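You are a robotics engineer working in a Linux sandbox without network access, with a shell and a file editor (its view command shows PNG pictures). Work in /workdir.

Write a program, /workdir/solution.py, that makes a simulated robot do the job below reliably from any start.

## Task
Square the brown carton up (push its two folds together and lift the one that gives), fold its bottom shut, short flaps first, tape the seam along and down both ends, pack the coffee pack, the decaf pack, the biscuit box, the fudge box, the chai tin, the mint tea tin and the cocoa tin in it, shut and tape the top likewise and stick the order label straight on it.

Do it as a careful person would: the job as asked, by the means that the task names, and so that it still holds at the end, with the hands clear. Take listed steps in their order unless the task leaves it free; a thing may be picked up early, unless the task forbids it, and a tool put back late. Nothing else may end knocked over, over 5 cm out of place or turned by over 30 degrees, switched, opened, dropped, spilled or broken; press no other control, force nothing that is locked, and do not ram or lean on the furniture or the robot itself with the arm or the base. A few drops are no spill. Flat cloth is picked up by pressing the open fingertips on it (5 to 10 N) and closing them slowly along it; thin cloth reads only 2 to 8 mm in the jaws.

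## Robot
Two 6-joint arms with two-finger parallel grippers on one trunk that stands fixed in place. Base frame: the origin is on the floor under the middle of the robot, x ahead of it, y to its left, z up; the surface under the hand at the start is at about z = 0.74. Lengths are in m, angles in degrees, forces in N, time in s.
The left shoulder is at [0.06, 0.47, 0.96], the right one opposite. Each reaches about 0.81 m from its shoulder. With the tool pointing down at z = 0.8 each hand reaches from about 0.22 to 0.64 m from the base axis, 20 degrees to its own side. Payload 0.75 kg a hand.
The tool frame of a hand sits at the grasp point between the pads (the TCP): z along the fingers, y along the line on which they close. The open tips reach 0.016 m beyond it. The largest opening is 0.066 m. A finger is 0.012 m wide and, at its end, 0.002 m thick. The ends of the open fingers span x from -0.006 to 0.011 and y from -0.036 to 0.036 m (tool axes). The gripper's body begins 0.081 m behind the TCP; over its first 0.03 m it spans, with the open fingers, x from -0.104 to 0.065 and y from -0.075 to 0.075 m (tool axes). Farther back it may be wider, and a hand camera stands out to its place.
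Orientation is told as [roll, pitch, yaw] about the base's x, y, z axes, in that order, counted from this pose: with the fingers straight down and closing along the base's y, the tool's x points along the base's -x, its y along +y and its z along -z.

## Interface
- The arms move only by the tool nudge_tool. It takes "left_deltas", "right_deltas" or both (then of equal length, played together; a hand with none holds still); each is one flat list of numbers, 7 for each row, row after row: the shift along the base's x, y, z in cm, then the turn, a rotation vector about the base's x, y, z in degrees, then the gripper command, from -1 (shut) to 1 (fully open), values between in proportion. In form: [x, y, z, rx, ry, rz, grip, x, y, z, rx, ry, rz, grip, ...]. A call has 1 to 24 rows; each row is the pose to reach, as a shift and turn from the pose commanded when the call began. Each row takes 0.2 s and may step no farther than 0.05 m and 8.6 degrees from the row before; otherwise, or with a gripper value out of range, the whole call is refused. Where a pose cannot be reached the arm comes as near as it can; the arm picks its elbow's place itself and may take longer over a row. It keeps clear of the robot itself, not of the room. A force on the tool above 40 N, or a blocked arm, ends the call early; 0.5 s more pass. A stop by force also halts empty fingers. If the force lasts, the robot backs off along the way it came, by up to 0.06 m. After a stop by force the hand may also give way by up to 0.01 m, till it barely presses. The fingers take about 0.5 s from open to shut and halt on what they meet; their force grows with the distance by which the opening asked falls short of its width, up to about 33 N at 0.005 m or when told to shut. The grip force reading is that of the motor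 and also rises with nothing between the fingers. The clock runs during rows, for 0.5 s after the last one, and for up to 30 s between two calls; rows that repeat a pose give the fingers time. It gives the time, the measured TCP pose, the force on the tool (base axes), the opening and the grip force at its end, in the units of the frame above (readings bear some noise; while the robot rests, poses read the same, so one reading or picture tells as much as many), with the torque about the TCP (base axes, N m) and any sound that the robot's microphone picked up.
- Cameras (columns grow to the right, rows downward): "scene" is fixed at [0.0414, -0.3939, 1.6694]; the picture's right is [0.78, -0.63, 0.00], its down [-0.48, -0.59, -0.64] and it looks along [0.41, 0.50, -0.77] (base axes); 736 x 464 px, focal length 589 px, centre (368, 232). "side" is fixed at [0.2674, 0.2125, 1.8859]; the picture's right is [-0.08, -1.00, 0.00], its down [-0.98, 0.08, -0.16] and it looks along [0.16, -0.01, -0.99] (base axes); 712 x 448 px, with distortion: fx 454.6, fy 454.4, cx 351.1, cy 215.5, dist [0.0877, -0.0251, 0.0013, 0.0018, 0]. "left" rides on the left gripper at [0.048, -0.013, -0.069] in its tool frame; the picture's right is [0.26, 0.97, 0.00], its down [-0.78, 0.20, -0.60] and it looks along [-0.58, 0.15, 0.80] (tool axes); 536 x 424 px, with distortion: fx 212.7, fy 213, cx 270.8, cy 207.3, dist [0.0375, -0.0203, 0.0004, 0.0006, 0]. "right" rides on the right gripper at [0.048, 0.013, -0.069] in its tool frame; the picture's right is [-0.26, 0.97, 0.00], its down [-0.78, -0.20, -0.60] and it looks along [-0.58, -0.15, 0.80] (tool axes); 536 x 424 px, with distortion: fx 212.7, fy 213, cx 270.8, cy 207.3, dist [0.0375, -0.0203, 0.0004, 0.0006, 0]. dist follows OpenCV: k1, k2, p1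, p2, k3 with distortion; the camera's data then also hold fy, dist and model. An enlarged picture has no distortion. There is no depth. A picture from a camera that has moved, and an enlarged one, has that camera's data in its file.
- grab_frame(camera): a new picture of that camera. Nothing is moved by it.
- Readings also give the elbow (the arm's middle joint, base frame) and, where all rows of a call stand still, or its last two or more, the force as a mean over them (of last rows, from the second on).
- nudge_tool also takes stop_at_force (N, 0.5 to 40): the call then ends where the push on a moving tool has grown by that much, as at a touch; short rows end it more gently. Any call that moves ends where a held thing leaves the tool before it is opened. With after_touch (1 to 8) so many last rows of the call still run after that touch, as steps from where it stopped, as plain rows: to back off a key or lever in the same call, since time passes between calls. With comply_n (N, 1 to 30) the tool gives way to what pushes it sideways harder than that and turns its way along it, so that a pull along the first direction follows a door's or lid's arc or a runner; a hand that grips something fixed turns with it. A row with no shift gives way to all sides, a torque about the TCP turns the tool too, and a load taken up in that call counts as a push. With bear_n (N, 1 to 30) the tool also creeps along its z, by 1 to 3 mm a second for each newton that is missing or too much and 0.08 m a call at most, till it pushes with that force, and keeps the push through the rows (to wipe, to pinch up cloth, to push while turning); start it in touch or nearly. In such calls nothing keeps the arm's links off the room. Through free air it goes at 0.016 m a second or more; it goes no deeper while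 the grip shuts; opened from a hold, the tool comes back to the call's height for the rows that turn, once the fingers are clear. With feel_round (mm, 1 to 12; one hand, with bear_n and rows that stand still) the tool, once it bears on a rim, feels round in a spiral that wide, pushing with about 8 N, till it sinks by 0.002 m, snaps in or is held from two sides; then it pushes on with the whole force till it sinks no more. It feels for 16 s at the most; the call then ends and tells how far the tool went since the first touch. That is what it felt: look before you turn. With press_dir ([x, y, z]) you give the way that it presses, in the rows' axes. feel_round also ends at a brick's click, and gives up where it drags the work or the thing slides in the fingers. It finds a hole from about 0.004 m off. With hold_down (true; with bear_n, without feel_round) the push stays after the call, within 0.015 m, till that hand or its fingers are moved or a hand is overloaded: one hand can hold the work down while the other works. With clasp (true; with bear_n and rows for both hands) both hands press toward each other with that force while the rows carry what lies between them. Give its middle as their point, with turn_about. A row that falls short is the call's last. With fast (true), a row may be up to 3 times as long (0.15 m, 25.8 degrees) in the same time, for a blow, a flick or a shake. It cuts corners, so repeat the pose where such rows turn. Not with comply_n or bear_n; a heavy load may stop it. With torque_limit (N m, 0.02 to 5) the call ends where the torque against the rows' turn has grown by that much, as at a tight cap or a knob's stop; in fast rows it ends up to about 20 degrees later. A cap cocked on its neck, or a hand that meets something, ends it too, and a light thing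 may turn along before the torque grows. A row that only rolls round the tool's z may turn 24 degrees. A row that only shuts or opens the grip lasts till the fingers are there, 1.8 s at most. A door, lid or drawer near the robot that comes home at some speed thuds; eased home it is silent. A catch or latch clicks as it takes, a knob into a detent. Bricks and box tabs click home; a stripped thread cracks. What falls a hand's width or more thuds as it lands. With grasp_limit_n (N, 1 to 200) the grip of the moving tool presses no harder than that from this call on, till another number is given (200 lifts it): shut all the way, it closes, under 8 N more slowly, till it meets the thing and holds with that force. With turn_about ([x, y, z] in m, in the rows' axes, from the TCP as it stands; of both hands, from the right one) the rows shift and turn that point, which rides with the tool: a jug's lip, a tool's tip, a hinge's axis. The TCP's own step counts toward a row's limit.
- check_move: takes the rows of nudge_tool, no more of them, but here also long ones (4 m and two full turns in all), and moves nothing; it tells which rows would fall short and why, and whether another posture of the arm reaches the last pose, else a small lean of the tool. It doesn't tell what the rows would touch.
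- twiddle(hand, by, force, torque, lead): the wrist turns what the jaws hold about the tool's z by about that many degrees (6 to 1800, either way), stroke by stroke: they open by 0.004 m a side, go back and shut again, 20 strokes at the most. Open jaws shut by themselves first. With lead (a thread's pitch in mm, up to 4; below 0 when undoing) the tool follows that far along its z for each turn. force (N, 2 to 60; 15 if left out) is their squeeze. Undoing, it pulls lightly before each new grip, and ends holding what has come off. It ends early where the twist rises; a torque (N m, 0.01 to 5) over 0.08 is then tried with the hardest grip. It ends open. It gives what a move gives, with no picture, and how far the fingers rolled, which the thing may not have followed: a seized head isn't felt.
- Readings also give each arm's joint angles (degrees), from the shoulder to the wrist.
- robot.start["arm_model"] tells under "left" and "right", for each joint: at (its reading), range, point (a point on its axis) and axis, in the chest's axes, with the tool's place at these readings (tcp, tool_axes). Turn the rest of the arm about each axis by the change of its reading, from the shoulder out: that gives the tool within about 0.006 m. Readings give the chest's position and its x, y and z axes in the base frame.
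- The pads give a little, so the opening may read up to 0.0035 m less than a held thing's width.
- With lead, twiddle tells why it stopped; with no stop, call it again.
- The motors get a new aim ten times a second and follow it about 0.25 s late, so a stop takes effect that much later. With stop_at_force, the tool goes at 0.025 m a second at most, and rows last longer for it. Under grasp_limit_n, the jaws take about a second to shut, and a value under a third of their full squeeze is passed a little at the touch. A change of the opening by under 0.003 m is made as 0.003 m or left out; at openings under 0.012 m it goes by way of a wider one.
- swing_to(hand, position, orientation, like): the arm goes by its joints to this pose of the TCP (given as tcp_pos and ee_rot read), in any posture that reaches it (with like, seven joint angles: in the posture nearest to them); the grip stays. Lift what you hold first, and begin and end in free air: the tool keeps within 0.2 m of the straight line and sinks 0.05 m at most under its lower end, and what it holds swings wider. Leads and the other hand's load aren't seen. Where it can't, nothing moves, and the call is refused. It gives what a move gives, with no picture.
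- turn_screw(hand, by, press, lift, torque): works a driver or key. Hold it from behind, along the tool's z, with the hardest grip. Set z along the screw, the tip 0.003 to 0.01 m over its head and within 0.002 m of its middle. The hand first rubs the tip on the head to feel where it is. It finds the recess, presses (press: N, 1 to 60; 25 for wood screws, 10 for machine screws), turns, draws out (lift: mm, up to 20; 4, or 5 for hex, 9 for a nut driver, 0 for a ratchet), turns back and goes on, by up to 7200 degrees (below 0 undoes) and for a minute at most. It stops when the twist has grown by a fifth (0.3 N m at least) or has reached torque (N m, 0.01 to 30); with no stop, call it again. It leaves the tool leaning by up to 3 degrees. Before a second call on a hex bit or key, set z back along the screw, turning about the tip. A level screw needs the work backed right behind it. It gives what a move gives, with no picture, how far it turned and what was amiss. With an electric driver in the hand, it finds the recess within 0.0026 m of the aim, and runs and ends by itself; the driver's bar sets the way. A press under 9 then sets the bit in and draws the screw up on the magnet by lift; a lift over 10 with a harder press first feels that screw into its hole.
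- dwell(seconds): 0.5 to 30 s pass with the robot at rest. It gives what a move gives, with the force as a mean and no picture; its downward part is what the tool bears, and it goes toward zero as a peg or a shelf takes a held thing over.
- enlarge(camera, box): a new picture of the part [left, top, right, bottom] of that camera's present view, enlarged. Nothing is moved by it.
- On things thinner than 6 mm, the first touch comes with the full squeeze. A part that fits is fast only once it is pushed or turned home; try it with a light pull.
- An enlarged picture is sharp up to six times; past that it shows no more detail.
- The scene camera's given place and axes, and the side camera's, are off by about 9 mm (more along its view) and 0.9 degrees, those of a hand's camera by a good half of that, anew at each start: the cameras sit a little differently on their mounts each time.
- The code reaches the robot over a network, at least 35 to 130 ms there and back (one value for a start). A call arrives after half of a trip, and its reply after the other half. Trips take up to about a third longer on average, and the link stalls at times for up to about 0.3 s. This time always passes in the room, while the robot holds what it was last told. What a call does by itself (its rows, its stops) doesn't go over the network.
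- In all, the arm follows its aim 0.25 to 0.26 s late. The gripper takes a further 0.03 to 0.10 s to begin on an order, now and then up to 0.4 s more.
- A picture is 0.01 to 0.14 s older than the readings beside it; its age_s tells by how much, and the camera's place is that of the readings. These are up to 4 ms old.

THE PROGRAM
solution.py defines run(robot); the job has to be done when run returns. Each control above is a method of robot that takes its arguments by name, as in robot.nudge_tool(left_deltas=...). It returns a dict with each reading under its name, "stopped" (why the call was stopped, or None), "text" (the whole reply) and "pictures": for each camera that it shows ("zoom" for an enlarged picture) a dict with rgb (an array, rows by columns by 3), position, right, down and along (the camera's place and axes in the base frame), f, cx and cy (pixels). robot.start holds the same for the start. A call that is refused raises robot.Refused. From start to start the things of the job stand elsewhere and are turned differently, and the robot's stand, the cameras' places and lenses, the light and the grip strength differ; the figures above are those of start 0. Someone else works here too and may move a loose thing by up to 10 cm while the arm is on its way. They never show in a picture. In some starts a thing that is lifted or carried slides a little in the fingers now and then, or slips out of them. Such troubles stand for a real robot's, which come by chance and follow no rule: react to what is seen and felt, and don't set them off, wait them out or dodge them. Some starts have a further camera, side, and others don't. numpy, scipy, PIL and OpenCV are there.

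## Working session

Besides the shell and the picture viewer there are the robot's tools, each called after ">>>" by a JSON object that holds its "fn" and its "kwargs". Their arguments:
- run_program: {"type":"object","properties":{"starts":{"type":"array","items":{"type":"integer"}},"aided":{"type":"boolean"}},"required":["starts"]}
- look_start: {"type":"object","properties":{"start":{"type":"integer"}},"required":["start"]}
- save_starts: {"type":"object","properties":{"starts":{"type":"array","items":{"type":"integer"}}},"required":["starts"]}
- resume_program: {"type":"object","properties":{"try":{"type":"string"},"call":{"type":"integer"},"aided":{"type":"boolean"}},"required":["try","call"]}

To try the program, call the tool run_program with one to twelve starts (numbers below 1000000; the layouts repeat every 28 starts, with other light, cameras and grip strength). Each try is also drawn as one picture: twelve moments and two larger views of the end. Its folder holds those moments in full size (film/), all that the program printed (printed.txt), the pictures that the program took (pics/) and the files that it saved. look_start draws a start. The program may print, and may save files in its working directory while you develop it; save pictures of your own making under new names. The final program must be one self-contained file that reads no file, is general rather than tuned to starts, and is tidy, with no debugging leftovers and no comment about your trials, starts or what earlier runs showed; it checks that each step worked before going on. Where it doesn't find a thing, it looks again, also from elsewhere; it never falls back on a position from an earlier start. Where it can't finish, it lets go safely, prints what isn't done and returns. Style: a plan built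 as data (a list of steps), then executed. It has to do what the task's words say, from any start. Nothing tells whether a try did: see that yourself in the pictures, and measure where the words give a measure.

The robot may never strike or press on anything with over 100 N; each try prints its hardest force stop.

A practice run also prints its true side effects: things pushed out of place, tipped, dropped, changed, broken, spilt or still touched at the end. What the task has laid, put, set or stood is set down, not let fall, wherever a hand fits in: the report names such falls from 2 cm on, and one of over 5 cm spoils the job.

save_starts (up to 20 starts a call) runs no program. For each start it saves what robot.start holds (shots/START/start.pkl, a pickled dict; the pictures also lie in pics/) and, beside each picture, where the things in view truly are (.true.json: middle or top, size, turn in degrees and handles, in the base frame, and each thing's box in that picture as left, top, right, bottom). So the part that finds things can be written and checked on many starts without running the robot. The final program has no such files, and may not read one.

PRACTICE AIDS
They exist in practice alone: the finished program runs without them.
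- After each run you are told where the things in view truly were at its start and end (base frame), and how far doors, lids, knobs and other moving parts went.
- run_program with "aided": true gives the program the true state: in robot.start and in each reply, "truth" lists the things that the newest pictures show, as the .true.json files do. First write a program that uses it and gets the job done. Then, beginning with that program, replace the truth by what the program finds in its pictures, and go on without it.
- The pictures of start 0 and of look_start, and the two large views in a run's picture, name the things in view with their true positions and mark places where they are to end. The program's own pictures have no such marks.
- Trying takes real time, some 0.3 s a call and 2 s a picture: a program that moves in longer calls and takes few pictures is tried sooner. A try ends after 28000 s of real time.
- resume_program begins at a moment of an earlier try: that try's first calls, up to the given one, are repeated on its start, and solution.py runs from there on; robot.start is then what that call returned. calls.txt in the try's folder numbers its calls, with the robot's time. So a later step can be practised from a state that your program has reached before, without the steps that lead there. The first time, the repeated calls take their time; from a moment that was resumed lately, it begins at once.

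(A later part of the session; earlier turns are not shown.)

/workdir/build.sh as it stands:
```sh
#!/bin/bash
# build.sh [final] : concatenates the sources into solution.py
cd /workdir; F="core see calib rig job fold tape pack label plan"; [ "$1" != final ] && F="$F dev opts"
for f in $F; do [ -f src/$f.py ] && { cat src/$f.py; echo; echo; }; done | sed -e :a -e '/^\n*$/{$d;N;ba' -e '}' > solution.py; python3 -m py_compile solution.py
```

```bash
cd /workdir; ./build.sh final; wc solution.py; sed -n 1,420p solution.py
```

```text
  2109  14018 111870 solution.py
"""Squares up, shuts, tapes, packs and labels a carton with two arms, by what the hands' cameras show.

From the bottom up: geometry, a model of the soft arms, finding things in pictures, calibration, moving,
the job's steps with their checks, and at the end the PLAN that lists them and `run`, which carries it out.
"""
import math
import re
from functools import partial
from itertools import product
import numpy as np
import cv2
from scipy.spatial.transform import Rotation
from scipy.spatial import ConvexHull

# ---------------------------------------------------------------- geometry

X, Y, Z = np.eye(3)
DOWN = np.diag([-1.0, 1.0, -1.0])


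def vec(*a):
    return np.array(a, float)


def unit(v):
    v = np.asarray(v, float)
    return v / np.linalg.norm(v)


def norm(v):
    return float(np.linalg.norm(v))


def from_turn(v):
    """The rotation of a rotation vector in degrees."""
    return cv2.Rodrigues(np.radians(v))[0]


def rot(axis, deg):
    return from_turn(unit(axis) * deg)


def turn_of(R):
    """The rotation vector of a rotation, in degrees."""
    return np.degrees(Rotation.from_matrix(R).as_rotvec())


def heading(deg):
    return vec(math.cos(math.radians(deg)), math.sin(math.radians(deg)), 0.0)


def wrap(deg, period=360.0):
    return (deg + period / 2) % period - period / 2


class Pose:
    """A rigid transform: a point and three axes (the columns of R)."""

    def __init__(self, p=(0, 0, 0), R=None):
        self.p = np.array(p, float)
        self.R = np.eye(3) if R is None else np.array(R, float)

    def __matmul__(self, other):
        if isinstance(other, Pose):
            return Pose(self.p + self.R @ other.p, self.R @ other.R)
        return np.asarray(other, float) @ self.R.T + self.p

    def inv(self):
        return Pose(-self.R.T @ self.p, self.R.T)

    def shifted(self, d):
        return Pose(self.p + d, self.R)

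    def back(self, distance):
        return self.shifted(-distance * self.R[:, 2])

    def turned(self, axis, deg, about=None):
        about = self.p if about is None else about
        Q = rot(axis, deg)
        return Pose(about + Q @ (self.p - about), Q @ self.R)

    def toward(self, other, t):
        return Pose(self.p + t * (other.p - self.p), from_turn(t * turn_of(other.R @ self.R.T)) @ self.R)

    def gap(self, other):
        return norm(other.p - self.p), norm(turn_of(other.R @ self.R.T))

    def is_near(self, other, distance, angle):
        return bool(np.all(np.array(self.gap(other)) < (distance, angle)))


def tool_axes(along, closing):
    """Tool axes with the fingers along one direction, closing as near as can be along another."""
    z = unit(along)
    y = unit(closing - z * np.dot(closing, z))
    return np.column_stack([np.cross(y, z), y, z])


def lean(tilt, toward):
    """A direction tilted from straight down toward a heading."""
    return heading(toward) * math.sin(math.radians(tilt)) - Z * math.cos(math.radians(tilt))


def fingertip(point, axes, off=0.0):
    """The tool pose that has a fingertip, so far off the middle along the closing line, at a point."""
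    return Pose(point - axes @ vec(0.0025, off, 0.016), axes)


def jaws(width):
    """The gripper command for an opening."""
    return float(np.clip(width / 0.033 - 1, -1, 1))


# ---------------------------------------------------------------- arms

UPPER_ARM, UPPER_BEND, FOREARM, HAND = 0.3059, 11.31, 0.300, 0.200
JOINT_DRAG = vec(0.13, 0.62, 0.40, 0.28, 0.18, 0.22)  # degrees by which friction holds each joint back
JOINT_STIFFNESS = vec(1.25, 5.5, 4.8, 1.0, 2.1, 0.8)  # N m for each degree
MOST_GIVE = 7.0  # degrees; a joint that lags more counts as blocked
# the corners of the hand's rail, its two cameras and its motor, in tool axes
HAND_HULL = np.array([[x, y, z] for x in (-0.02, 0.02) for y in (-0.075, -0.04, 0.04, 0.075) for z in (-0.081, -0.111)]
                     + [[0.065, y, z] for y in (-0.025, 0.025) for z in (-0.06, -0.095)]
                     + [[x, y, z] for x in (-0.104, -0.065) for y in (-0.025, 0.025) for z in (-0.095, -0.145)]
                     + [[x, y, z] for x in (-0.035, 0.035) for y in (-0.035, 0.035) for z in (-0.14, -0.19, -0.235)])
# balls (x, y, z, radius) that cover one finger, counted from its pad, and the rest of the hand, in tool axes
FINGER_BALLS = np.array([[0.0025, 0.001, 0.011, 0.006], [0.002, 0.006, -0.012, 0.010], [0, 0.011, -0.036, 0.014], [0, 0.015, -0.06, 0.019]])
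HAND_BALLS = np.array([[0, y, -0.098, 0.026] for y in (-0.055, -0.02, 0.02, 0.055)]
                      + [[0.045, 0, -0.078, 0.028], [-0.082, 0, -0.12, 0.035], [-0.045, 0, -0.11, 0.02],
                         [0, 0, -0.14, 0.042], [0, 0, -0.19, 0.045], [0, 0, -0.22, 0.048]])
BEAM_FRONT, BEAM_TOP, SHOULDER_RADIUS = 0.174, 0.85, 0.095  # the beam that carries the arms, and their feet on it
JOINT_RANGE = np.array([[-175, 175], [-104, 70], [2, 178], [-175, 175], [-105, 126], [-175, 175]], float)


class Arm:
    """One arm: its kinematics, its last reading and the pose that it is told to hold."""

    def __init__(self, name, start):
        self.name = name
        self.side = 1.0 if name == "left" else -1.0
        self.shoulder = np.array(start["arm_model"][name]["point"][1]) + start["chest position"]
        self.offsets, self.lens = np.zeros(6), Pose()
        self.grey = self.clear = self.tips = None
        self.read(start)
        self.aim, self.sent = self.pose, self.told
        self.sag, self.sense, self.load = np.zeros(6), np.zeros(6), np.zeros(3)
        self.grip = 1.0 if self.opening > 0.06 else -1.0
        self.carry()

    def carry(self, thing=None, in_hand=None):
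        """Notes what the hand holds and its pose in tool axes, and so its shape, its weight and the point that it pushes with."""
        self.holds, self.in_hand = thing, in_hand
        if thing:
            self.carried = np.column_stack([in_hand @ thing.balls[:, :3], thing.balls[:, 3]])
            self.weight, self.centre, self.contact = thing.weight, in_hand @ thing.centre, in_hand @ thing.contact
        else:
            self.carried, self.weight, self.centre, self.contact = np.zeros((0, 4)), 0.0, np.zeros(3), np.zeros(3)

    def read(self, reply):
        get = lambda key: reply[self.name + "_" + key]
        self.told = Pose(get("tcp_pos"), Rotation.from_euler("xyz", get("ee_rot"), degrees=True).as_matrix() @ DOWN)
        self.joints = np.delete(np.array(get("joint angles"), float), 2)
        self.pose = self.correction(self.joints) @ self.told
        self.force = np.array(get("force"), float)
        self.torque = np.array(get("ft_torque"), float)
        self.opening = get("opening")

    def correction(self, q):
        """What the joints' offsets do to the tool's pose in this posture."""
        return self.chain(q + self.offsets)[2] @ self.chain(q)[2].inv()

    def posture(self, pose, near):
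        """The joint readings, nearest to the given ones, at which the tool truly has this pose."""
        q = min(self.postures(pose)[0], key=lambda q: np.abs(wrap(q - near)).sum())
        return q - self.offsets

    def give(self, q, force):
        """By how much the joints give way when the tool pushes with a force and bears what it carries."""
        if not (force.any() or self.weight):
            return np.zeros(6)
        work = lambda tool: (tool @ self.contact) @ force + (tool @ self.centre)[2] * self.weight
        at = work(self.chain(q)[2])
        give = vec(*[work(self.chain(q + step)[2]) - at for step in np.degrees(1e-4) * np.eye(6)]) / 1e-4 / JOINT_STIFFNESS
        return give * MOST_GIVE / max(MOST_GIVE, np.abs(give).max())

    def order(self, pose, force, before):
        """The pose to command, so that the tool truly gets to this one and pushes there with a force, and its posture."""
        q = self.posture(pose, before)
        self.sense = np.clip(self.sense + wrap(q - before) / 0.1, -1, 1)
        lead = self.chain(q + JOINT_DRAG * self.sense + self.give(q, force))[2] @ self.chain(q + self.offsets)[2].inv()
        order = lead @ pose
        return Pose(order.p + self.sag[:3], from_turn(self.sag[3:]) @ order.R), q

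    def learn_sag(self):
        """Takes what a free move fell short by as the arm's sag."""
        miss = np.r_[self.aim.p - self.pose.p, turn_of(self.aim.R @ self.pose.R.T)]
        most = vec(0.012, 0.012, 0.03, 6, 6, 6)
        self.sag = np.clip(self.sag + 0.8 * miss, -most, most)

    def felt(self):
        """The force on the point of contact, from the joints' torques less their friction and the weight carried."""
        q = self.joints + self.offsets
        tool = self.chain(q)[2]
        moved = [self.chain(q + step)[2] for step in np.degrees(1e-4) * np.eye(6)]
        rates = lambda point: np.array([other @ point - tool @ point for other in moved]) / 1e-4
        spins = np.radians([turn_of(other.R @ tool.R.T) for other in moved]) / 1e-4
        friction = JOINT_DRAG * JOINT_STIFFNESS
        torques = rates(np.zeros(3)) @ self.force + spins @ self.torque + rates(self.centre)[:, 2] * self.weight + friction * self.sense
        trust = 1 / (friction * (1 - 0.7 * np.abs(self.sense)))
        return np.linalg.lstsq(np.vstack([rates(self.contact) * trust[:, None], np.eye(3) / 10]), np.r_[torques * trust, 0, 0, 0], rcond=None)[0]

    def slack(self, pose):
        """How many degrees (or thrice as many millimetres) the arm has to spare at this pose; below 0 it can't take it."""
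        (q, _), span = self.postures(pose)
        q, hull = q - self.offsets, pose @ HAND_HULL
        beam = min(np.maximum(hull[:, 0] - BEAM_FRONT, hull[:, 2] - BEAM_TOP).min(),
                   np.maximum(np.hypot(*(hull - self.shoulder)[:, :2].T) - SHOULDER_RADIUS, hull[:, 2] - self.shoulder[2] - 0.04).min())
        return min((q - JOINT_RANGE[:, 0]).min(), (JOINT_RANGE[:, 1] - q).min(), q[4] - 8,
                   (UPPER_ARM + FOREARM - 0.003 - span) / 0.003, beam / 0.003)

    def chain(self, q):
        """The elbow, the wrist and the tool pose at these joint angles."""
        base = rot(Z, -self.side * q[0])
        elbow = self.shoulder + base @ rot(Y, q[1] + UPPER_BEND) @ Z * UPPER_ARM
        fore = base @ rot(Y, q[1] + q[2])
        wrist = elbow + fore @ Z * FOREARM
        R = fore @ rot(Z, -self.side * q[3]) @ rot(Y, q[4]) @ rot(Z, -self.side * q[5])
        return elbow, wrist, Pose(wrist + R @ Z * HAND, R)

    def balls(self, q, opening, laden=True):
        """Balls that cover the arm at these joint angles, and what it carries."""
        elbow, wrist, tool = self.chain(q)
        finger = FINGER_BALLS + vec(0, opening / 2, 0, 0)
        hand = np.vstack([finger, finger * vec(1, -1, 1, 1), HAND_BALLS] + [self.carried] * laden)
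        share = np.linspace(0.2, 1, 5)[:, None]
        links = np.vstack([self.shoulder + share * (elbow - self.shoulder), wrist + share * (elbow - wrist)])
        return np.vstack([tool @ hand[:, :3], links]), np.r_[hand[:, 3], np.full(len(links), 0.045)]

    def postures(self, pose):
        """The two sets of joint angles (elbow up) that give a tool pose, and how far the wrist is stretched out."""
        w = pose.p - pose.R[:, 2] * HAND - self.shoulder
        span = norm(w)
        d = min(max(span, 0.05), UPPER_ARM + FOREARM - 1e-6)
        yaw = math.degrees(math.atan2(w[1], w[0]))
        lean = math.degrees(math.atan2(math.hypot(w[0], w[1]), w[2]))
        inner = math.degrees(math.acos((UPPER_ARM ** 2 + d * d - FOREARM ** 2) / (2 * UPPER_ARM * d)))
        bend = math.degrees(math.acos((d * d - UPPER_ARM ** 2 - FOREARM ** 2) / (2 * UPPER_ARM * FOREARM)))
        q1, q2 = lean - inner - UPPER_BEND, bend + UPPER_BEND
        M = (rot(Z, yaw) @ rot(Y, q1 + q2)).T @ pose.R
        b = math.degrees(math.acos(min(1.0, max(-1.0, M[2, 2]))))
        a = math.degrees(math.atan2(M[1, 2], M[0, 2]))
        c = math.degrees(math.atan2(M[2, 1], -M[2, 0]))
        s = -self.side
        return [vec(s * yaw, q1, q2, wrap(s * a), b, wrap(s * c)),
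                vec(s * yaw, q1, q2, wrap(s * a + 180), -b, wrap(s * c + 180))], span


# ---------------------------------------------------------------- pictures

TABLE = 0.74


class View:
    """A picture with the camera that took it."""

    def __init__(self, data, arm=None):
        self.rgb = np.ascontiguousarray(data["rgb"])
        R = np.column_stack([data["right"], data["down"], data["along"]])
        self.pose = self.told = Pose(data["position"], Rotation.from_matrix(R).as_matrix())
        self.K = np.array([[data["f"], 0, data["cx"]], [0, data.get("fy", data["f"]), data["cy"]], [0, 0, 1.0]])
        self.dist = np.array(data.get("dist", np.zeros(5)), float)
        self.size = np.array(self.rgb.shape[1::-1])
        self.clear = np.ones(self.rgb.shape[:2], bool)
        self.arm, self.masks = arm, {}
        if arm:
            self.joints = arm.joints
            self.in_hand = arm.told.inv() @ self.told
            self.tool = arm.chain(arm.joints)[2].inv() @ arm.told
            self.place()

    def place(self):
        """Puts a hand camera where the arm's calibration says it was."""
        arm = self.arm
        self.pose = arm.chain(self.joints + arm.offsets)[2] @ self.tool @ arm.lens @ self.in_hand

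    def grey(self):
        """Samples of the table's colour."""
        grid = np.array([[x, y, TABLE] for x in np.arange(0.3, 0.62, 0.01) for y in np.arange(-0.6, 0.6, 0.01)])
        rgb = self.at(self.rgb, self.project(grid[self.sees(grid)])).astype(float)
        return rgb[(rgb.min(1) > 0.75 * rgb.max(1)) & (rgb.max(1) > 45)]

    def balance(self, grey):
        """Scales the colours so that the table is 1 in each."""
        self.light = cv2.GaussianBlur((self.rgb / grey).astype(np.float32), (0, 0), 0.7)
        self.hsv = cv2.cvtColor(self.light, cv2.COLOR_RGB2HSV)

    def at(self, picture, pixels):
        px = np.clip(pixels.astype(int), 0, self.size - 1)
        return picture[px[:, 1], px[:, 0]]

    def sees(self, points, margin=2):
        c, px = self.pose.inv() @ points, self.project(points)
        ahead = c[:, 2] > 0.55 * np.hypot(c[:, 0], c[:, 1]) + 0.01
        return ahead & np.all((px > margin) & (px < self.size - margin), 1) & self.at(self.clear, px)

    def project(self, points):
        c = self.pose.inv() @ np.atleast_2d(points)
        depth = np.maximum(c[:, 2], 1e-3)
        x, y = c[:, 0] / depth, c[:, 1] / depth
        k1, k2, p1, p2, k3 = self.dist
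        r2 = np.minimum(x * x + y * y, 3.0)
        g = 1 + r2 * (k1 + r2 * (k2 + r2 * k3))
        u = x * g + 2 * p1 * x * y + p2 * (r2 + 2 * x * x)
        v = y * g + 2 * p2 * x * y + p1 * (r2 + 2 * y * y)
        return np.column_stack([u * self.K[0, 0] + self.K[0, 2], v * self.K[1, 1] + self.K[1, 2]])

    def sights(self, pixels):
        """The directions of pixels, in the camera's axes."""
        if not len(pixels):
            return np.zeros((0, 3))
        n = cv2.undistortPoints(np.asarray(pixels, float).reshape(-1, 1, 2), self.K, self.dist).reshape(-1, 2)
        return units(np.column_stack([n, np.ones(len(n))]))


def units(v):
    return v / np.linalg.norm(v, axis=-1, keepdims=True)


class Colour:
    """A hue with the saturation and brightness (the table's is 1) that go with it."""

    def __init__(self, hue, spread, saturation, brightness=(0.15, 9.0), tint=None):
        self.hue, self.spread, self.saturation, self.brightness = hue, spread, saturation, brightness
        rgb = cv2.cvtColor(np.float32([[[hue, 1, 1]]]), cv2.COLOR_HSV2RGB)[0, 0]
        self.tint = np.float32(unit(rgb - rgb.mean()) if tint is None else tint)

    def mask(self, view, pale=False):
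        """Where a picture shows it; a pale face, seen aslant, counts only if that is asked for."""
        least = min(self.saturation[0], 0.33) if pale else self.saturation[0]
        if (self, least) not in view.masks:
            h, s, v = cv2.split(view.hsv)
            view.masks[self, least] = ((np.abs(wrap(h - self.hue)) <= self.spread) & (s >= least) & (s <= self.saturation[1])
                                       & (v >= self.brightness[0]) & (v <= self.brightness[1]))
        return view.masks[self, least]


CARD = Colour(32, 11, (0.24, 0.66))
VIVID = Colour(0, 180, (0.35, 1))
ROLL = Colour(31, 11, (0.33, 1))
RED = Colour(3, 11, (0.5, 1))
BLACK = Colour(0, 180, (0, 0.4), (0, 0.55), tint=-np.ones(3) / 6)
DARK = Colour(0, 180, (0, 0.4), (0, 0.4))
WHITE = Colour(0, 180, (0, 0.25), (1.15, 9), tint=np.ones(3) / 6)

# ---------------------------------------------------------------- shapes


def block(size, at=(0, 0, 0), rounded=0.0):
    """The corners of a block that stands on the point given."""
    signs = np.array([[a, b, c] for a in (-1, 1) for b in (-1, 1) for c in (-1, 1)])
    cuts = 0.586 * rounded * (1 - np.eye(3)) if rounded else np.zeros((1, 3))
    return np.vstack([signs * (np.array(size) / 2 - cut) for cut in cuts]) + at + Z * size[2] / 2


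def drum(radius, height, at):
    return np.array([heading(a) * radius + Z * z for a in range(0, 360, 15) for z in (0, height)]) + at


def edges_of(points):
    """The edges of a convex body: for each, its two ends and the normals of its two faces."""
    hull = ConvexHull(points)
    normal = hull.equations[:, :3]
    return np.array([[*points[np.delete(corners, k)], normal[i], normal[j]]
                     for i, corners in enumerate(hull.simplices) for k, j in enumerate(hull.neighbors[i])
                     if i < j and normal[i] @ normal[j] < 0.999])


def border(a, b, face, outward):
    """The free edge of a thin sheet."""
    return [a, b, face, unit(0.05 * outward - face)]


class Thing:
    """A rigid thing of coloured parts, [(colour, edges), ...].

    It is searched for by blocks, [(colour, size, foot), ...], and kept clear of by its bulk, (size, foot);
    in a hand, by balls that cover it.
    """

    def __init__(self, name, parts, blocks, period=180, bulk=None):
        self.name, self.parts, self.blocks, self.period = name, parts, blocks, period
        self.size, self.foot = map(np.array, bulk or blocks[0][1:])
        self.state = self.pose = None
        self.pieces, self.on_table, self.has_fallen = [self], True, False
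        self.weight, self.centre, self.contact = 0.8, Z * self.size[2] / 2, np.zeros(3)
        self.balls = np.array([[*self.centre + x * (self.size[0] - self.size[1]) * X, 0.03] for x in (-0.5, 0, 0.5)])

    def arrange(self, state):
        """Stands it on the table at (x, y, yaw)."""
        self.state = np.array(state, float)
        self.pose = Pose(vec(*state[:2], TABLE), rot(Z, state[2]))

    def tip(self):
        """Lays a packet or a tin on its side, or back on its bottom."""
        (colour, edges), (length, width, height) = self.parts[0], self.size
        self.size, self.centre, self.period = vec(length, height, width), Z * width / 2, 90 if length == height else 180
        self.parts = [(colour, edges[..., [0, 2, 1]] + np.outer([1, 1, 0, 0], [0, -height / 2, width / 2]))]
        self.blocks = [(colour, self.size, self.foot)]

    def bulk(self):
        return [(self.pose @ Pose(self.foot + Z * self.size[2] / 2), self.size)] if self.pose and self.on_table else []

    def gap(self, point):
        """How far from a point its bulk lies, seen from above."""
        return norm(np.maximum(np.abs(self.pose.inv() @ vec(*point[:2], TABLE) - self.foot) - self.size / 2, 0)[:2])

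    def shadow(self, view):
        return np.zeros(view.clear.shape, bool)


def place_of(pose):
```

```bash
cd /workdir; sed -n 420,800p solution.py
```

```text
def place_of(pose):
    return vec(*pose.p[:2], math.degrees(math.atan2(pose.R[1, 0], pose.R[0, 0])))


def packet(name, size, colour, rounded=0.0):
    return Thing(name, [(colour, edges_of(block(size, rounded=rounded)))], [(colour, size, (0, 0, 0))])


def tin(name, colour):
    shape = np.vstack([block((0.0454, 0.0454, 0.001)), block((0.0474, 0.0474, 0.0001), (0, 0, 0.0357))])
    return Thing(name, [(colour, edges_of(shape))], [(colour, (0.048, 0.048, 0.036), (0, 0, 0))], 90)


def goods():
    return [packet("coffee pack", (0.095, 0.048, 0.034), BLACK, 0.006),
            packet("decaf pack", (0.095, 0.048, 0.034), Colour(223, 14, (0.42, 1)), 0.0065),
            packet("biscuit box", (0.1, 0.045, 0.03), Colour(43, 7, (0.62, 1))),
            packet("fudge box", (0.075, 0.045, 0.028), Colour(338, 12, (0.28, 0.8))),
            tin("chai tin", Colour(3, 11, (0.36, 1))),
            tin("mint tea tin", Colour(115, 30, (0.22, 1))),
            tin("cocoa tin", Colour(22, 7, (0.55, 1)))]


def flat_carton():
    """The flat carton about its middle: the flaps' edges lie along y, the folds along x."""
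    edges = [border(vec(0.137 * s, -0.202, 0.0138), vec(0.137 * s, 0.032, 0.0138), Z, s * X) for s in (-1, 1)]
    for y, low, high in ((-0.204, 0.006, 0.0138), (0.203, 0.0005, 0.008)):
        edges += [[vec(-0.045, y, z), vec(0.045, y, z), face, Y * np.sign(y)] for z, face in ((low, -Z), (high, Z))]
        edges += [[vec(0.055 * s, y - 0.001 * np.sign(y), z), vec(0.128 * s, y - 0.001 * np.sign(y), z), face, Y * np.sign(y)]
                  for s in (-1, 1) for z, face in ((low, -Z), (high, Z))]
    return Thing("flat carton", [(CARD, np.array(edges))], [(CARD, (0.272, 0.407, 0.004), (0, 0, 0.006))])


def tape_gun():
    """The gun lying on its side, about the middle of its outline: x runs from the handle to the roller."""
    handle, roll = (RED, (0.1305, 0.022, 0.03), (-0.08825, -0.017, 0.014)), (0.036, 0.0085, 0.005)
    parts = [(RED, block(*handle[1:], 0.006)), (ROLL, drum(0.054, 0.048, roll)), (RED, drum(0.0357, 0.001, roll + 0.0474 * Z))]
    gun = Thing("tape gun", [(colour, edges_of(shape)) for colour, shape in parts],
                [handle, (RED, (0.06, 0.06, 0.002), (*roll[:2], 0.052))], 360, ((0.307, 0.125, 0.058), (0, 0, 0)))
    gun.weight, gun.centre, gun.contact = 5.5, vec(0.025, -0.005, 0.029), vec(0.1415, -0.0505, 0.029)
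    gun.balls = np.array([[x, -0.017, 0.029, 0.02] for x in (-0.14, -0.11, -0.08)]
                         + [[0.036, 0.0085, 0.029, 0.06], [0.095, -0.025, 0.029, 0.035], [0.138, -0.044, 0.029, 0.032]])
    return gun


def order_label(height=0.075):
    """The label, so high over the table, with the bulk of its feeder: x runs from its free end inward."""
    size, foot = (0.114, 0.076, 0.0002), (0, 0, height)
    label = Thing("order label", [(WHITE, edges_of(block(size, foot)))], [(WHITE, size, foot)], 180, ((0.15, 0.11, height), (0.018, 0, 0)))
    label.weight, label.balls = 0.0, np.array([[0, 0, height - drop, 0.045] for drop in (0.015, 0.05)])
    return label


LENGTH, WIDTH, FLAP, BOARD = 0.24, 0.17, 0.086, 0.0035
SPANS, HINGES = vec(WIDTH, LENGTH, WIDTH, LENGTH), vec(0.047, 0.051, 0.047, 0.051)  # of the walls toward +x, +y, -x and -y
PANELS = np.column_stack([np.r_[SPANS + 2 * BOARD, SPANS - 0.006, SPANS - 0.006], np.full(12, BOARD), np.r_[2 * HINGES, np.full(8, FLAP)]])
SEAM = np.array([[x, 0, BOARD / 2] for x in np.linspace(-0.11, 0.11, 23)])
FLAT = 2  # the angle between the walls of the flat carton
SHEAR, LOWER, UPPER, SHORT, LONG = 3, [4, 5, 6, 7], [8, 9, 10, 11], [8, 10], [9, 11]  # places in the carton's state


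class Carton:
    """Four walls and eight flaps; its x runs along the long walls, its z along the tube.

    Its state holds x, y, yaw, the angle between the walls and how far each flap is folded in. Lying, it is
    placed by the wall that it lies on, else by its middle. A flap has the same number as a piece and in the state.
    """

    name = "carton"

    def __init__(self):
        self.pieces = [Thing("panel", [(CARD, edges_of(block(size)))], [(CARD, size, (0, 0, 0))]) for size in PANELS]
        self.state = self.pose = None
        self.lying = self.on_table = True

    def arrange(self, state):
        self.state = np.array(state, float)
        facing, across = heading(90 - state[SHEAR]), heading(180 - state[SHEAR])
        outward = np.tile([facing, Y, -facing, -Y], (3, 1))
        middles = np.tile([X * LENGTH, across * WIDTH, -X * LENGTH, -across * WIDTH], (3, 1)) / 2 + outward * BOARD / 2
        folds = np.radians(np.r_[np.zeros(4), state[4:]])[:, None]
        up = np.repeat([Z, -Z, Z], 4, 0) * np.cos(folds) - outward * np.sin(folds)
        along = np.cross(Z, outward)
        R = rot(Z, state[2]) @ (np.column_stack([Y, Z, X]) if self.lying else np.eye(3))
        axes = R @ np.stack([along, np.cross(up, along), up], 2)
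        feet = (middles + np.r_[-HINGES, -HINGES, HINGES][:, None] * Z) @ R.T
        corners = feet[:, None] + (np.array([[-0.5, 0, 0], [0.5, 0, 0], [0.5, 0, 1], [-0.5, 0, 1]]) * PANELS[:, None]) @ axes.transpose(0, 2, 1)
        lowest = (corners[..., 2].min(1) - np.abs(axes[:, 2, 1]) * BOARD / 2).min()
        self.pose = Pose(vec(*(state[:2] - self.lying * (R @ middles[3])[:2]), TABLE - lowest), R)
        self.corners = corners + self.pose.p
        for piece, foot, own in zip(self.pieces, feet, axes):
            piece.pose = Pose(self.pose.p + foot, own)

    def expect(self, places, values):
        state = self.state.copy()
        state[places] = values
        self.arrange(state)

    @property
    def top(self):
        """The frame in the middle between the upper long flaps' hinges."""
        return self.pose @ Pose(Z * HINGES[1])

    def bulk(self):
        return [block for piece in self.pieces for block in piece.bulk()] if self.on_table else []

    def shadow(self, view, shrink=1):
        """Where a picture, made so many times smaller, should show it."""
        mask = np.zeros(view.size[::-1] // shrink, np.uint8)
        for corners in view.project(self.corners.reshape(-1, 3)).reshape(-1, 4, 2):
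            cv2.fillConvexPoly(mask, np.int32(16 * np.clip(corners / shrink - 0.5, -1500, 1500)), 1, shift=4)
        return mask > 0


# ---------------------------------------------------------------- fitting


def solve(misses, x, sigma, soft, rounds=4, likely=None):
    """Makes the misses small, paying little heed to those well over `soft`; x keeps within about sigma of what is likely."""
    likely, x = x if likely is None else likely, np.array(x, float)
    for _ in range(rounds):
        r = misses(x)
        J = np.column_stack([(misses(x + 1e-3 * step) - r) / 1e-3 for step in np.diag(sigma)])
        weight = 0.25 / (soft ** 2 + r ** 2)
        step = np.linalg.solve(J.T @ (J * weight[:, None]) + np.eye(len(x)), -J.T @ (weight * r) - (x - likely) / sigma)
        x += step * sigma
        if np.abs(step).max() < 0.003:
            break
    return x, misses(x)


def trace(view, thing, reach, covered=None):
    """Finds a thing's outline within so many pixels of where it should be, but where other pieces cover the background.

    Gives rows of (sight, edge's start, edge's end), and for how many it looked.
    """
    found, sought = [np.zeros((0, 3, 3))], 0
    eye = thing.pose.inv() @ view.pose.p
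    for colour, edges in thing.parts:
        a, b, one, other = edges.transpose(1, 0, 2)
        rim = np.sum(one * (eye - a), 1) * np.sum(other * (eye - a), 1) < 0
        a, b, out = a[rim], b[rim], (one + other)[rim]
        across = units(np.cross(a - eye, b - eye))
        flip = (np.sum(across * out, 1) < 0)[:, None]
        a, b, across = np.where(flip, b, a), np.where(flip, a, b), np.where(flip, -across, across)
        length = view.K[0, 0] * np.linalg.norm(units(a - eye) - units(b - eye), axis=1)
        count = np.where(length < 3, 0, np.ceil(np.sqrt(length / 2))).astype(int)
        if not count.sum():
            continue
        which = np.repeat(np.arange(len(a)), count)
        points = a[which] + (b - a)[which] * np.concatenate([(np.arange(n) + 1) / (n + 1) for n in count])[:, None]
        px = view.project(thing.pose @ points)
        normal = units(view.project(thing.pose @ (points + 1e-4 * across[which])) - px + 1e-9)
        open_to_view = view.sees(thing.pose @ points, 5) & view.at(view.clear, px + 3 * normal)
        if covered is not None:
            open_to_view &= ~(view.at(covered, px + 2.5 * normal) | view.at(covered, px + 6 * normal))
        steps = np.arange(-reach - 3, reach + 3.1, 0.5)
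        line = np.float32(px[:, None] + steps[:, None] * normal[:, None] - 0.5)
        tint = cv2.remap(view.light, line[..., 0], line[..., 1], cv2.INTER_LINEAR) @ colour.tint
        fall = np.minimum(tint[:, 3:-9], tint[:, 1:-11] + 0.05) - np.maximum(tint[:, 9:-3], tint[:, 12:])
        best, rows = 6 + np.argmax(fall * (1 - 0.2 * np.abs(steps[6:-6]) / reach), 1), np.arange(len(px))
        near = tint[rows[:, None], best[:, None] + np.arange(-4, 5)]
        slope = np.maximum(-np.diff(near, axis=1), 0) ** 2 + 1e-12
        px = px + normal * (steps[best] + slope @ np.arange(-1.75, 1.8, 0.5) / slope.sum(1))[:, None]
        own = colour.mask(view, pale=True)
        open_to_view &= view.at(view.clear, px + 3 * normal)
        if colour is not BLACK:
            open_to_view &= ~view.at(DARK.mask(view), px + 3 * normal)
        ok = open_to_view & (fall[rows, best - 6] > 0.045) & (view.at(own, px - 1.5 * normal) | view.at(own, px - 2.5 * normal))
        found.append(np.stack([view.sights(px[ok]), a[which][ok], b[which][ok]], 1))
        sought += open_to_view.sum()
    return np.concatenate(found), sought


def off_edge(view, thing, traced):
    """By how many pixels traced points lie outside the thing's edges."""
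    eye = thing.pose.inv() @ view.pose
    across = units(np.cross(traced[:, 1] - eye.p, traced[:, 2] - eye.p))
    return view.K[0, 0] * np.sum(across * (traced[:, 0] @ eye.R.T), 1)


def paint(views, colour, heights, cells):
    """For places on the table: 1 where the views agree on a body of this colour between two heights, -1 where on none."""
    votes, weights = 0.0, 0.1
    for view in views:
        mask = cv2.morphologyEx(colour.mask(view).astype(np.uint8), cv2.MORPH_CLOSE, np.ones((5, 5))) > 0
        levels = [np.column_stack([cells, np.full(len(cells), TABLE + z)]) for z in heights]
        seen = np.array([view.sees(points) for points in levels])
        filled = np.all(~seen | [view.at(mask, view.project(points)) for points in levels], 0)
        steep = np.maximum(units(view.pose.p - levels[0])[:, 2], 0) ** 2
        weight = steep * np.where(filled, seen.mean(0), 1.0)
        votes, weights = votes + weight * (2.0 * filled - 1), weights + weight
    return votes / weights


def search(views, thing, area, avoid=(), cell=0.004):
    """The likeliest place (x, y, yaw) of a thing within an area (two corners), and how well it fits, from 0 to 1."""
    reach = max(norm(np.abs(foot[:2]) + np.array(size[:2]) / 2) for _, size, foot in thing.blocks) + 0.015
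    half = math.ceil(reach / cell)
    xs, ys = (np.arange(low - half * cell, high + half * cell, cell) for low, high in zip(*area))
    cells = np.stack(np.meshgrid(xs, ys, indexing="ij"), -1)
    maps = [np.float32(paint(views, colour, (foot[2] + 0.25 * size[2], foot[2] + size[2]), cells.reshape(-1, 2))).reshape(cells.shape[:2])
            for colour, size, foot in thing.blocks]
    free = np.ones(cells.shape[:2], bool)
    for at, radius in avoid:
        free &= np.linalg.norm(cells - at[:2], axis=-1) > radius
    local = np.stack(np.meshgrid(*[np.arange(-half, half + 1) * cell] * 2, indexing="ij"), -1)
    best = (None, -np.inf)
    for yaw in np.arange(-thing.period / 2, thing.period / 2, min(15.0, 0.6 / reach)):
        fit = 0.0
        for (_, size, foot), painted in zip(thing.blocks, maps):
            beyond = (np.abs(local @ rot(Z, yaw)[:2, :2] - foot[:2]) - np.array(size[:2]) / 2).max(-1)
            core, ring = (beyond < 0) & (beyond > -0.03), (beyond > 0.002) & (beyond < 0.012)
            fit = fit + cv2.filter2D(painted, -1, np.float32(core / core.sum() - ring / ring.sum()), borderType=cv2.BORDER_CONSTANT)
        fit = np.where(free, fit / 2 / len(maps), -1)[half:-half, half:-half]
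        i, j = np.unravel_index(np.argmax(fit), fit.shape)
        if fit[i, j] > best[1]:
            best = (vec(*cells[i + half, j + half], yaw), float(fit[i, j]))
    return best


def refine(views, thing, sigma=(0.05, 0.05, 10)):
    """Fits a thing's state, where sigma lets it vary, to its outline; gives the share of the outline in view that fits."""
    sigma, state = np.array(sigma, float), thing.state.copy()
    free = sigma > 0
    likely = state[free]
    for reach, soft in ((9, 3.0), (5, 1.2), (3, 0.6)):
        shadows = [thing.shadow(view) for view in views]
        traces = [(view, piece, *trace(view, piece, reach, covered)) for view, covered in zip(views, shadows) for piece in thing.pieces]
        if sum(len(t[2]) for t in traces) < 8:
            return 0.0

        def misses(x):
            state[free] = x
            thing.arrange(state)
            return np.concatenate([off_edge(*t[:3]) for t in traces if len(t[2])])
        left = solve(misses, state[free], sigma[free], soft, likely=likely)[1]
    rim = max(2, 0.5 / norm(views[0].pose.p - thing.pose.p))  # from close by, a rounded edge shows pale
    return float(np.sum((left > -rim) & (left < 2)) / (sum(t[3] for t in traces) + 3))


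def climb(score, state, sigma):
    """Steps a state, by ever smaller shares of sigma, to where the score is greatest."""
    best = score(state)
    for size in (1, 0.5, 0.25, 0.12):
        before = -np.inf
        while best > before:
            before = best
            for step in size * np.diag(sigma)[sigma > 0]:
                best, state = max([(best, state)] + [(score(trial), trial) for trial in (state + step, state - step)], key=lambda t: t[0])
    return state


def match(views, carton, sigma, lookalikes):
    """Lays the carton over the card that the views show, from afar; gives the share of it in view that shows as card.

    What lies within the points of a lookalike doesn't count.
    """
    likely, maps = carton.state, []
    for view in views:
        card = CARD.mask(view)
        shown = np.float32(np.where(card, 1, -1) * (view.clear & (card | ~(BLACK.mask(view) | VIVID.mask(view)))))
        for points in lookalikes:
            if view.sees(points).any():
                cv2.fillConvexPoly(shown, cv2.convexHull(np.int32(np.clip(view.project(points), -1500, 1500))), 0)
        area = (4 * norm(view.pose.p - carton.pose.p) / view.K[0, 0]) ** 2
        maps.append(area * cv2.resize(shown, tuple(view.size // 4), interpolation=cv2.INTER_AREA))
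    under = lambda: np.concatenate([shown[carton.shadow(view, 4)] for view, shown in zip(views, maps)])

    def score(state):
        carton.arrange(state)
        return under().sum() - np.repeat([2e-4, 5e-4], [4, 8]) @ (np.abs(state - likely) / np.maximum(sigma, 1e-9))
    state = climb(score, likely, sigma * (np.arange(12) < 3))
    for flap in LONG + SHORT if sigma[UPPER].any() else []:
        state = max((np.where(np.arange(12) == flap, fold, state) for fold in (state[flap], 0, 30, 60, 90)), key=score)
    carton.arrange(climb(score, state, sigma))
    return float(np.maximum(under(), 0).sum() / (np.abs(under()).sum() + 1e-4))


def taped_share(views, top, line):
    """The share of some points in the top's frame that show tape: it is redder than the card on both sides."""
    def redness(view, side):
        rgb = np.mean([view.at(view.light, view.project(top @ (np.array(line) + y * Y))) for y in side + np.linspace(-0.008, 0.008, 5)], 0)
        return np.log((rgb[:, 0] + 0.01) / (rgb[:, 1] + 0.01))
    shown = [view.sees(top @ line) & (redness(view, 0) > np.maximum(redness(view, 0.048), redness(view, -0.048)) + 0.055) for view in views]
    return float(np.mean(np.any(shown, 0)))


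# ---------------------------------------------------------------- calibration

BENCH = ((0.2, -0.7), (0.8, 0.8))  # the part of the table that the arms can work on
FINGERTIPS = np.array([[0.0085, -0.0328, 0.016], [0.0085, 0.0328, 0.016]])
ARM_SIGMA = np.r_[np.full(6, 3.0), np.full(3, 0.005), np.full(3, 0.4)]


def around(at, radius):
    return (at[0] - radius, at[1] - radius), (at[0] + radius, at[1] + radius)


def study_hand(arm, views):
    """Learns a hand camera's colour balance and where it sees the open fingers."""
    arm.grey = np.median(np.vstack([view.grey() for view in views]), 0)
    bright = np.sort([view.rgb.max(2) for view in views], 0)[-2] / arm.grey.mean()
    dark = cv2.resize(np.float32(bright), None, fx=4, fy=4, interpolation=cv2.INTER_CUBIC) < 0.65
    outlines = sorted(cv2.findContours(np.uint8(dark), cv2.RETR_EXTERNAL, cv2.CHAIN_APPROX_NONE)[0], key=len)[-2:]
    outlines = sorted(((c[:, 0] + 0.5) / 4 for c in outlines), key=lambda c: c[:, 0].mean())
    arm.tips = views[0].sights([c[np.argmax(c @ vec(0.55 * inward + 0.25 * arm.side, -1))] for c, inward in zip(outlines, (1, -1))])
    arm.clear = cv2.dilate(np.uint8(cv2.GaussianBlur(bright, (3, 3), 0) < 0.55), np.ones((3, 3))) == 0
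    for view in views:
        view.balance(arm.grey)
        view.clear = arm.clear


def tip_misses(view):
    seen = (view.arm.lens @ view.in_hand).inv() @ FINGERTIPS
    return view.K[0, 0] * (seen[:, :2] / seen[:, 2:] - view.arm.tips[:, :2] / view.arm.tips[:, 2:]).ravel()


def adjust(arms, views, things, misses, soft, tips=0.7):
    """Fits both arms' joint offsets, their cameras' seats and the things' places to what was seen."""
    own = [next(view for view in views if view.arm is arm) for arm in arms]

    def all_misses(x):
        for arm, numbers in zip(arms, x[:24].reshape(2, 12)):
            arm.offsets, arm.lens = numbers[:6], Pose(numbers[6:9], from_turn(numbers[9:]))
        for view in views:
            view.place()
        for thing, place in zip(things, x[24:].reshape(-1, 3)):
            thing.arrange(place)
        return np.concatenate([misses()] + [tip_misses(view) * soft / tips for view in own] * 4)

    x = np.concatenate([np.r_[arm.offsets, arm.lens.p, turn_of(arm.lens.R)] for arm in arms] + [thing.state for thing in things])
    sigma = np.r_[ARM_SIGMA, ARM_SIGMA, np.tile([0.05, 0.05, 10], len(things))]
    solve(all_misses, x, sigma, soft, likely=np.r_[np.zeros(24), x[24:]])


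def keep_clear_of(things):
    """Circles on the table that the things fill."""
    return [(thing.pose @ vec(*foot), max(size[:2]) / 2 + 0.03) for thing in things for _, size, foot in thing.blocks]


def spot(views, thing, avoid):
    """Where most single views find a thing, with each view's own finding; nothing if none does."""
    finds = [(view, *search([view], thing, BENCH, avoid, 0.008)) for view in views]
    finds = [find for find in finds if find[2] > 0.45]
    if not finds:
        return []
    near = lambda find: [other for other in finds if norm(other[1][:2] - find[1][:2]) < 0.08]
    finds = near(max(finds, key=lambda find: sum(fit - 0.4 for _, _, fit in near(find)) + find[2]))
    thing.arrange(max(finds, key=lambda find: find[2])[1])
    return finds


def calibrate(arms, views, gun, carton, items):
    """Finds the things and the arms' errors together; a thing that isn't found is left without a pose."""
    sightings = {gun: spot(views, gun, [])}
    taken = keep_clear_of([gun] if gun.pose else [])
    sightings.update({thing: spot(views, thing, taken) for thing in [carton] + items if thing.blocks[0][0] is not BLACK})
    middle = lambda thing: vec(0, 0, thing.blocks[0][2][2] + thing.blocks[0][1][2] / 2)
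    marks = [(view, thing, view.project(vec(*place[:2], TABLE) + middle(thing))[0])
             for thing, finds in sightings.items() for view, place, _ in finds]
    things = [thing for thing, finds in sightings.items() if finds]
    for soft in (10, 3):
        adjust(arms, views, things, lambda: np.concatenate([v.project(t.pose @ middle(t))[0] - px for v, t, px in marks]), soft)
    for thing in things:
        thing.arrange(search(views, thing, around(thing.state, 0.04))[0])
    for reach, soft in ((9, 3.0), (5, 1.2), (3, 0.6)):
        traces = [(view, thing, trace(view, thing, reach)[0]) for view in views for thing in things]
        traces = [t for t in traces if len(t[2]) > 2]
        adjust(arms, views, things, lambda: np.concatenate([off_edge(*t) for t in traces]), soft)


# ---------------------------------------------------------------- moving

ROW_TIME, MOST_ROWS, ROW_LIMIT = 0.2, 24, vec(0.049, 8.5)
JOINT_SWEEP = vec(1, 1, 1, 0.6, 0.6, 0.55)  # how much each joint moves the hand, by comparison
EASY_RANGE = np.array([[-90, 110], [-60, 62], [50, 160], [-165, 165], [15, 118], [-168, 168]], float)


class Failed(Exception):
    """A step can't be done."""
```

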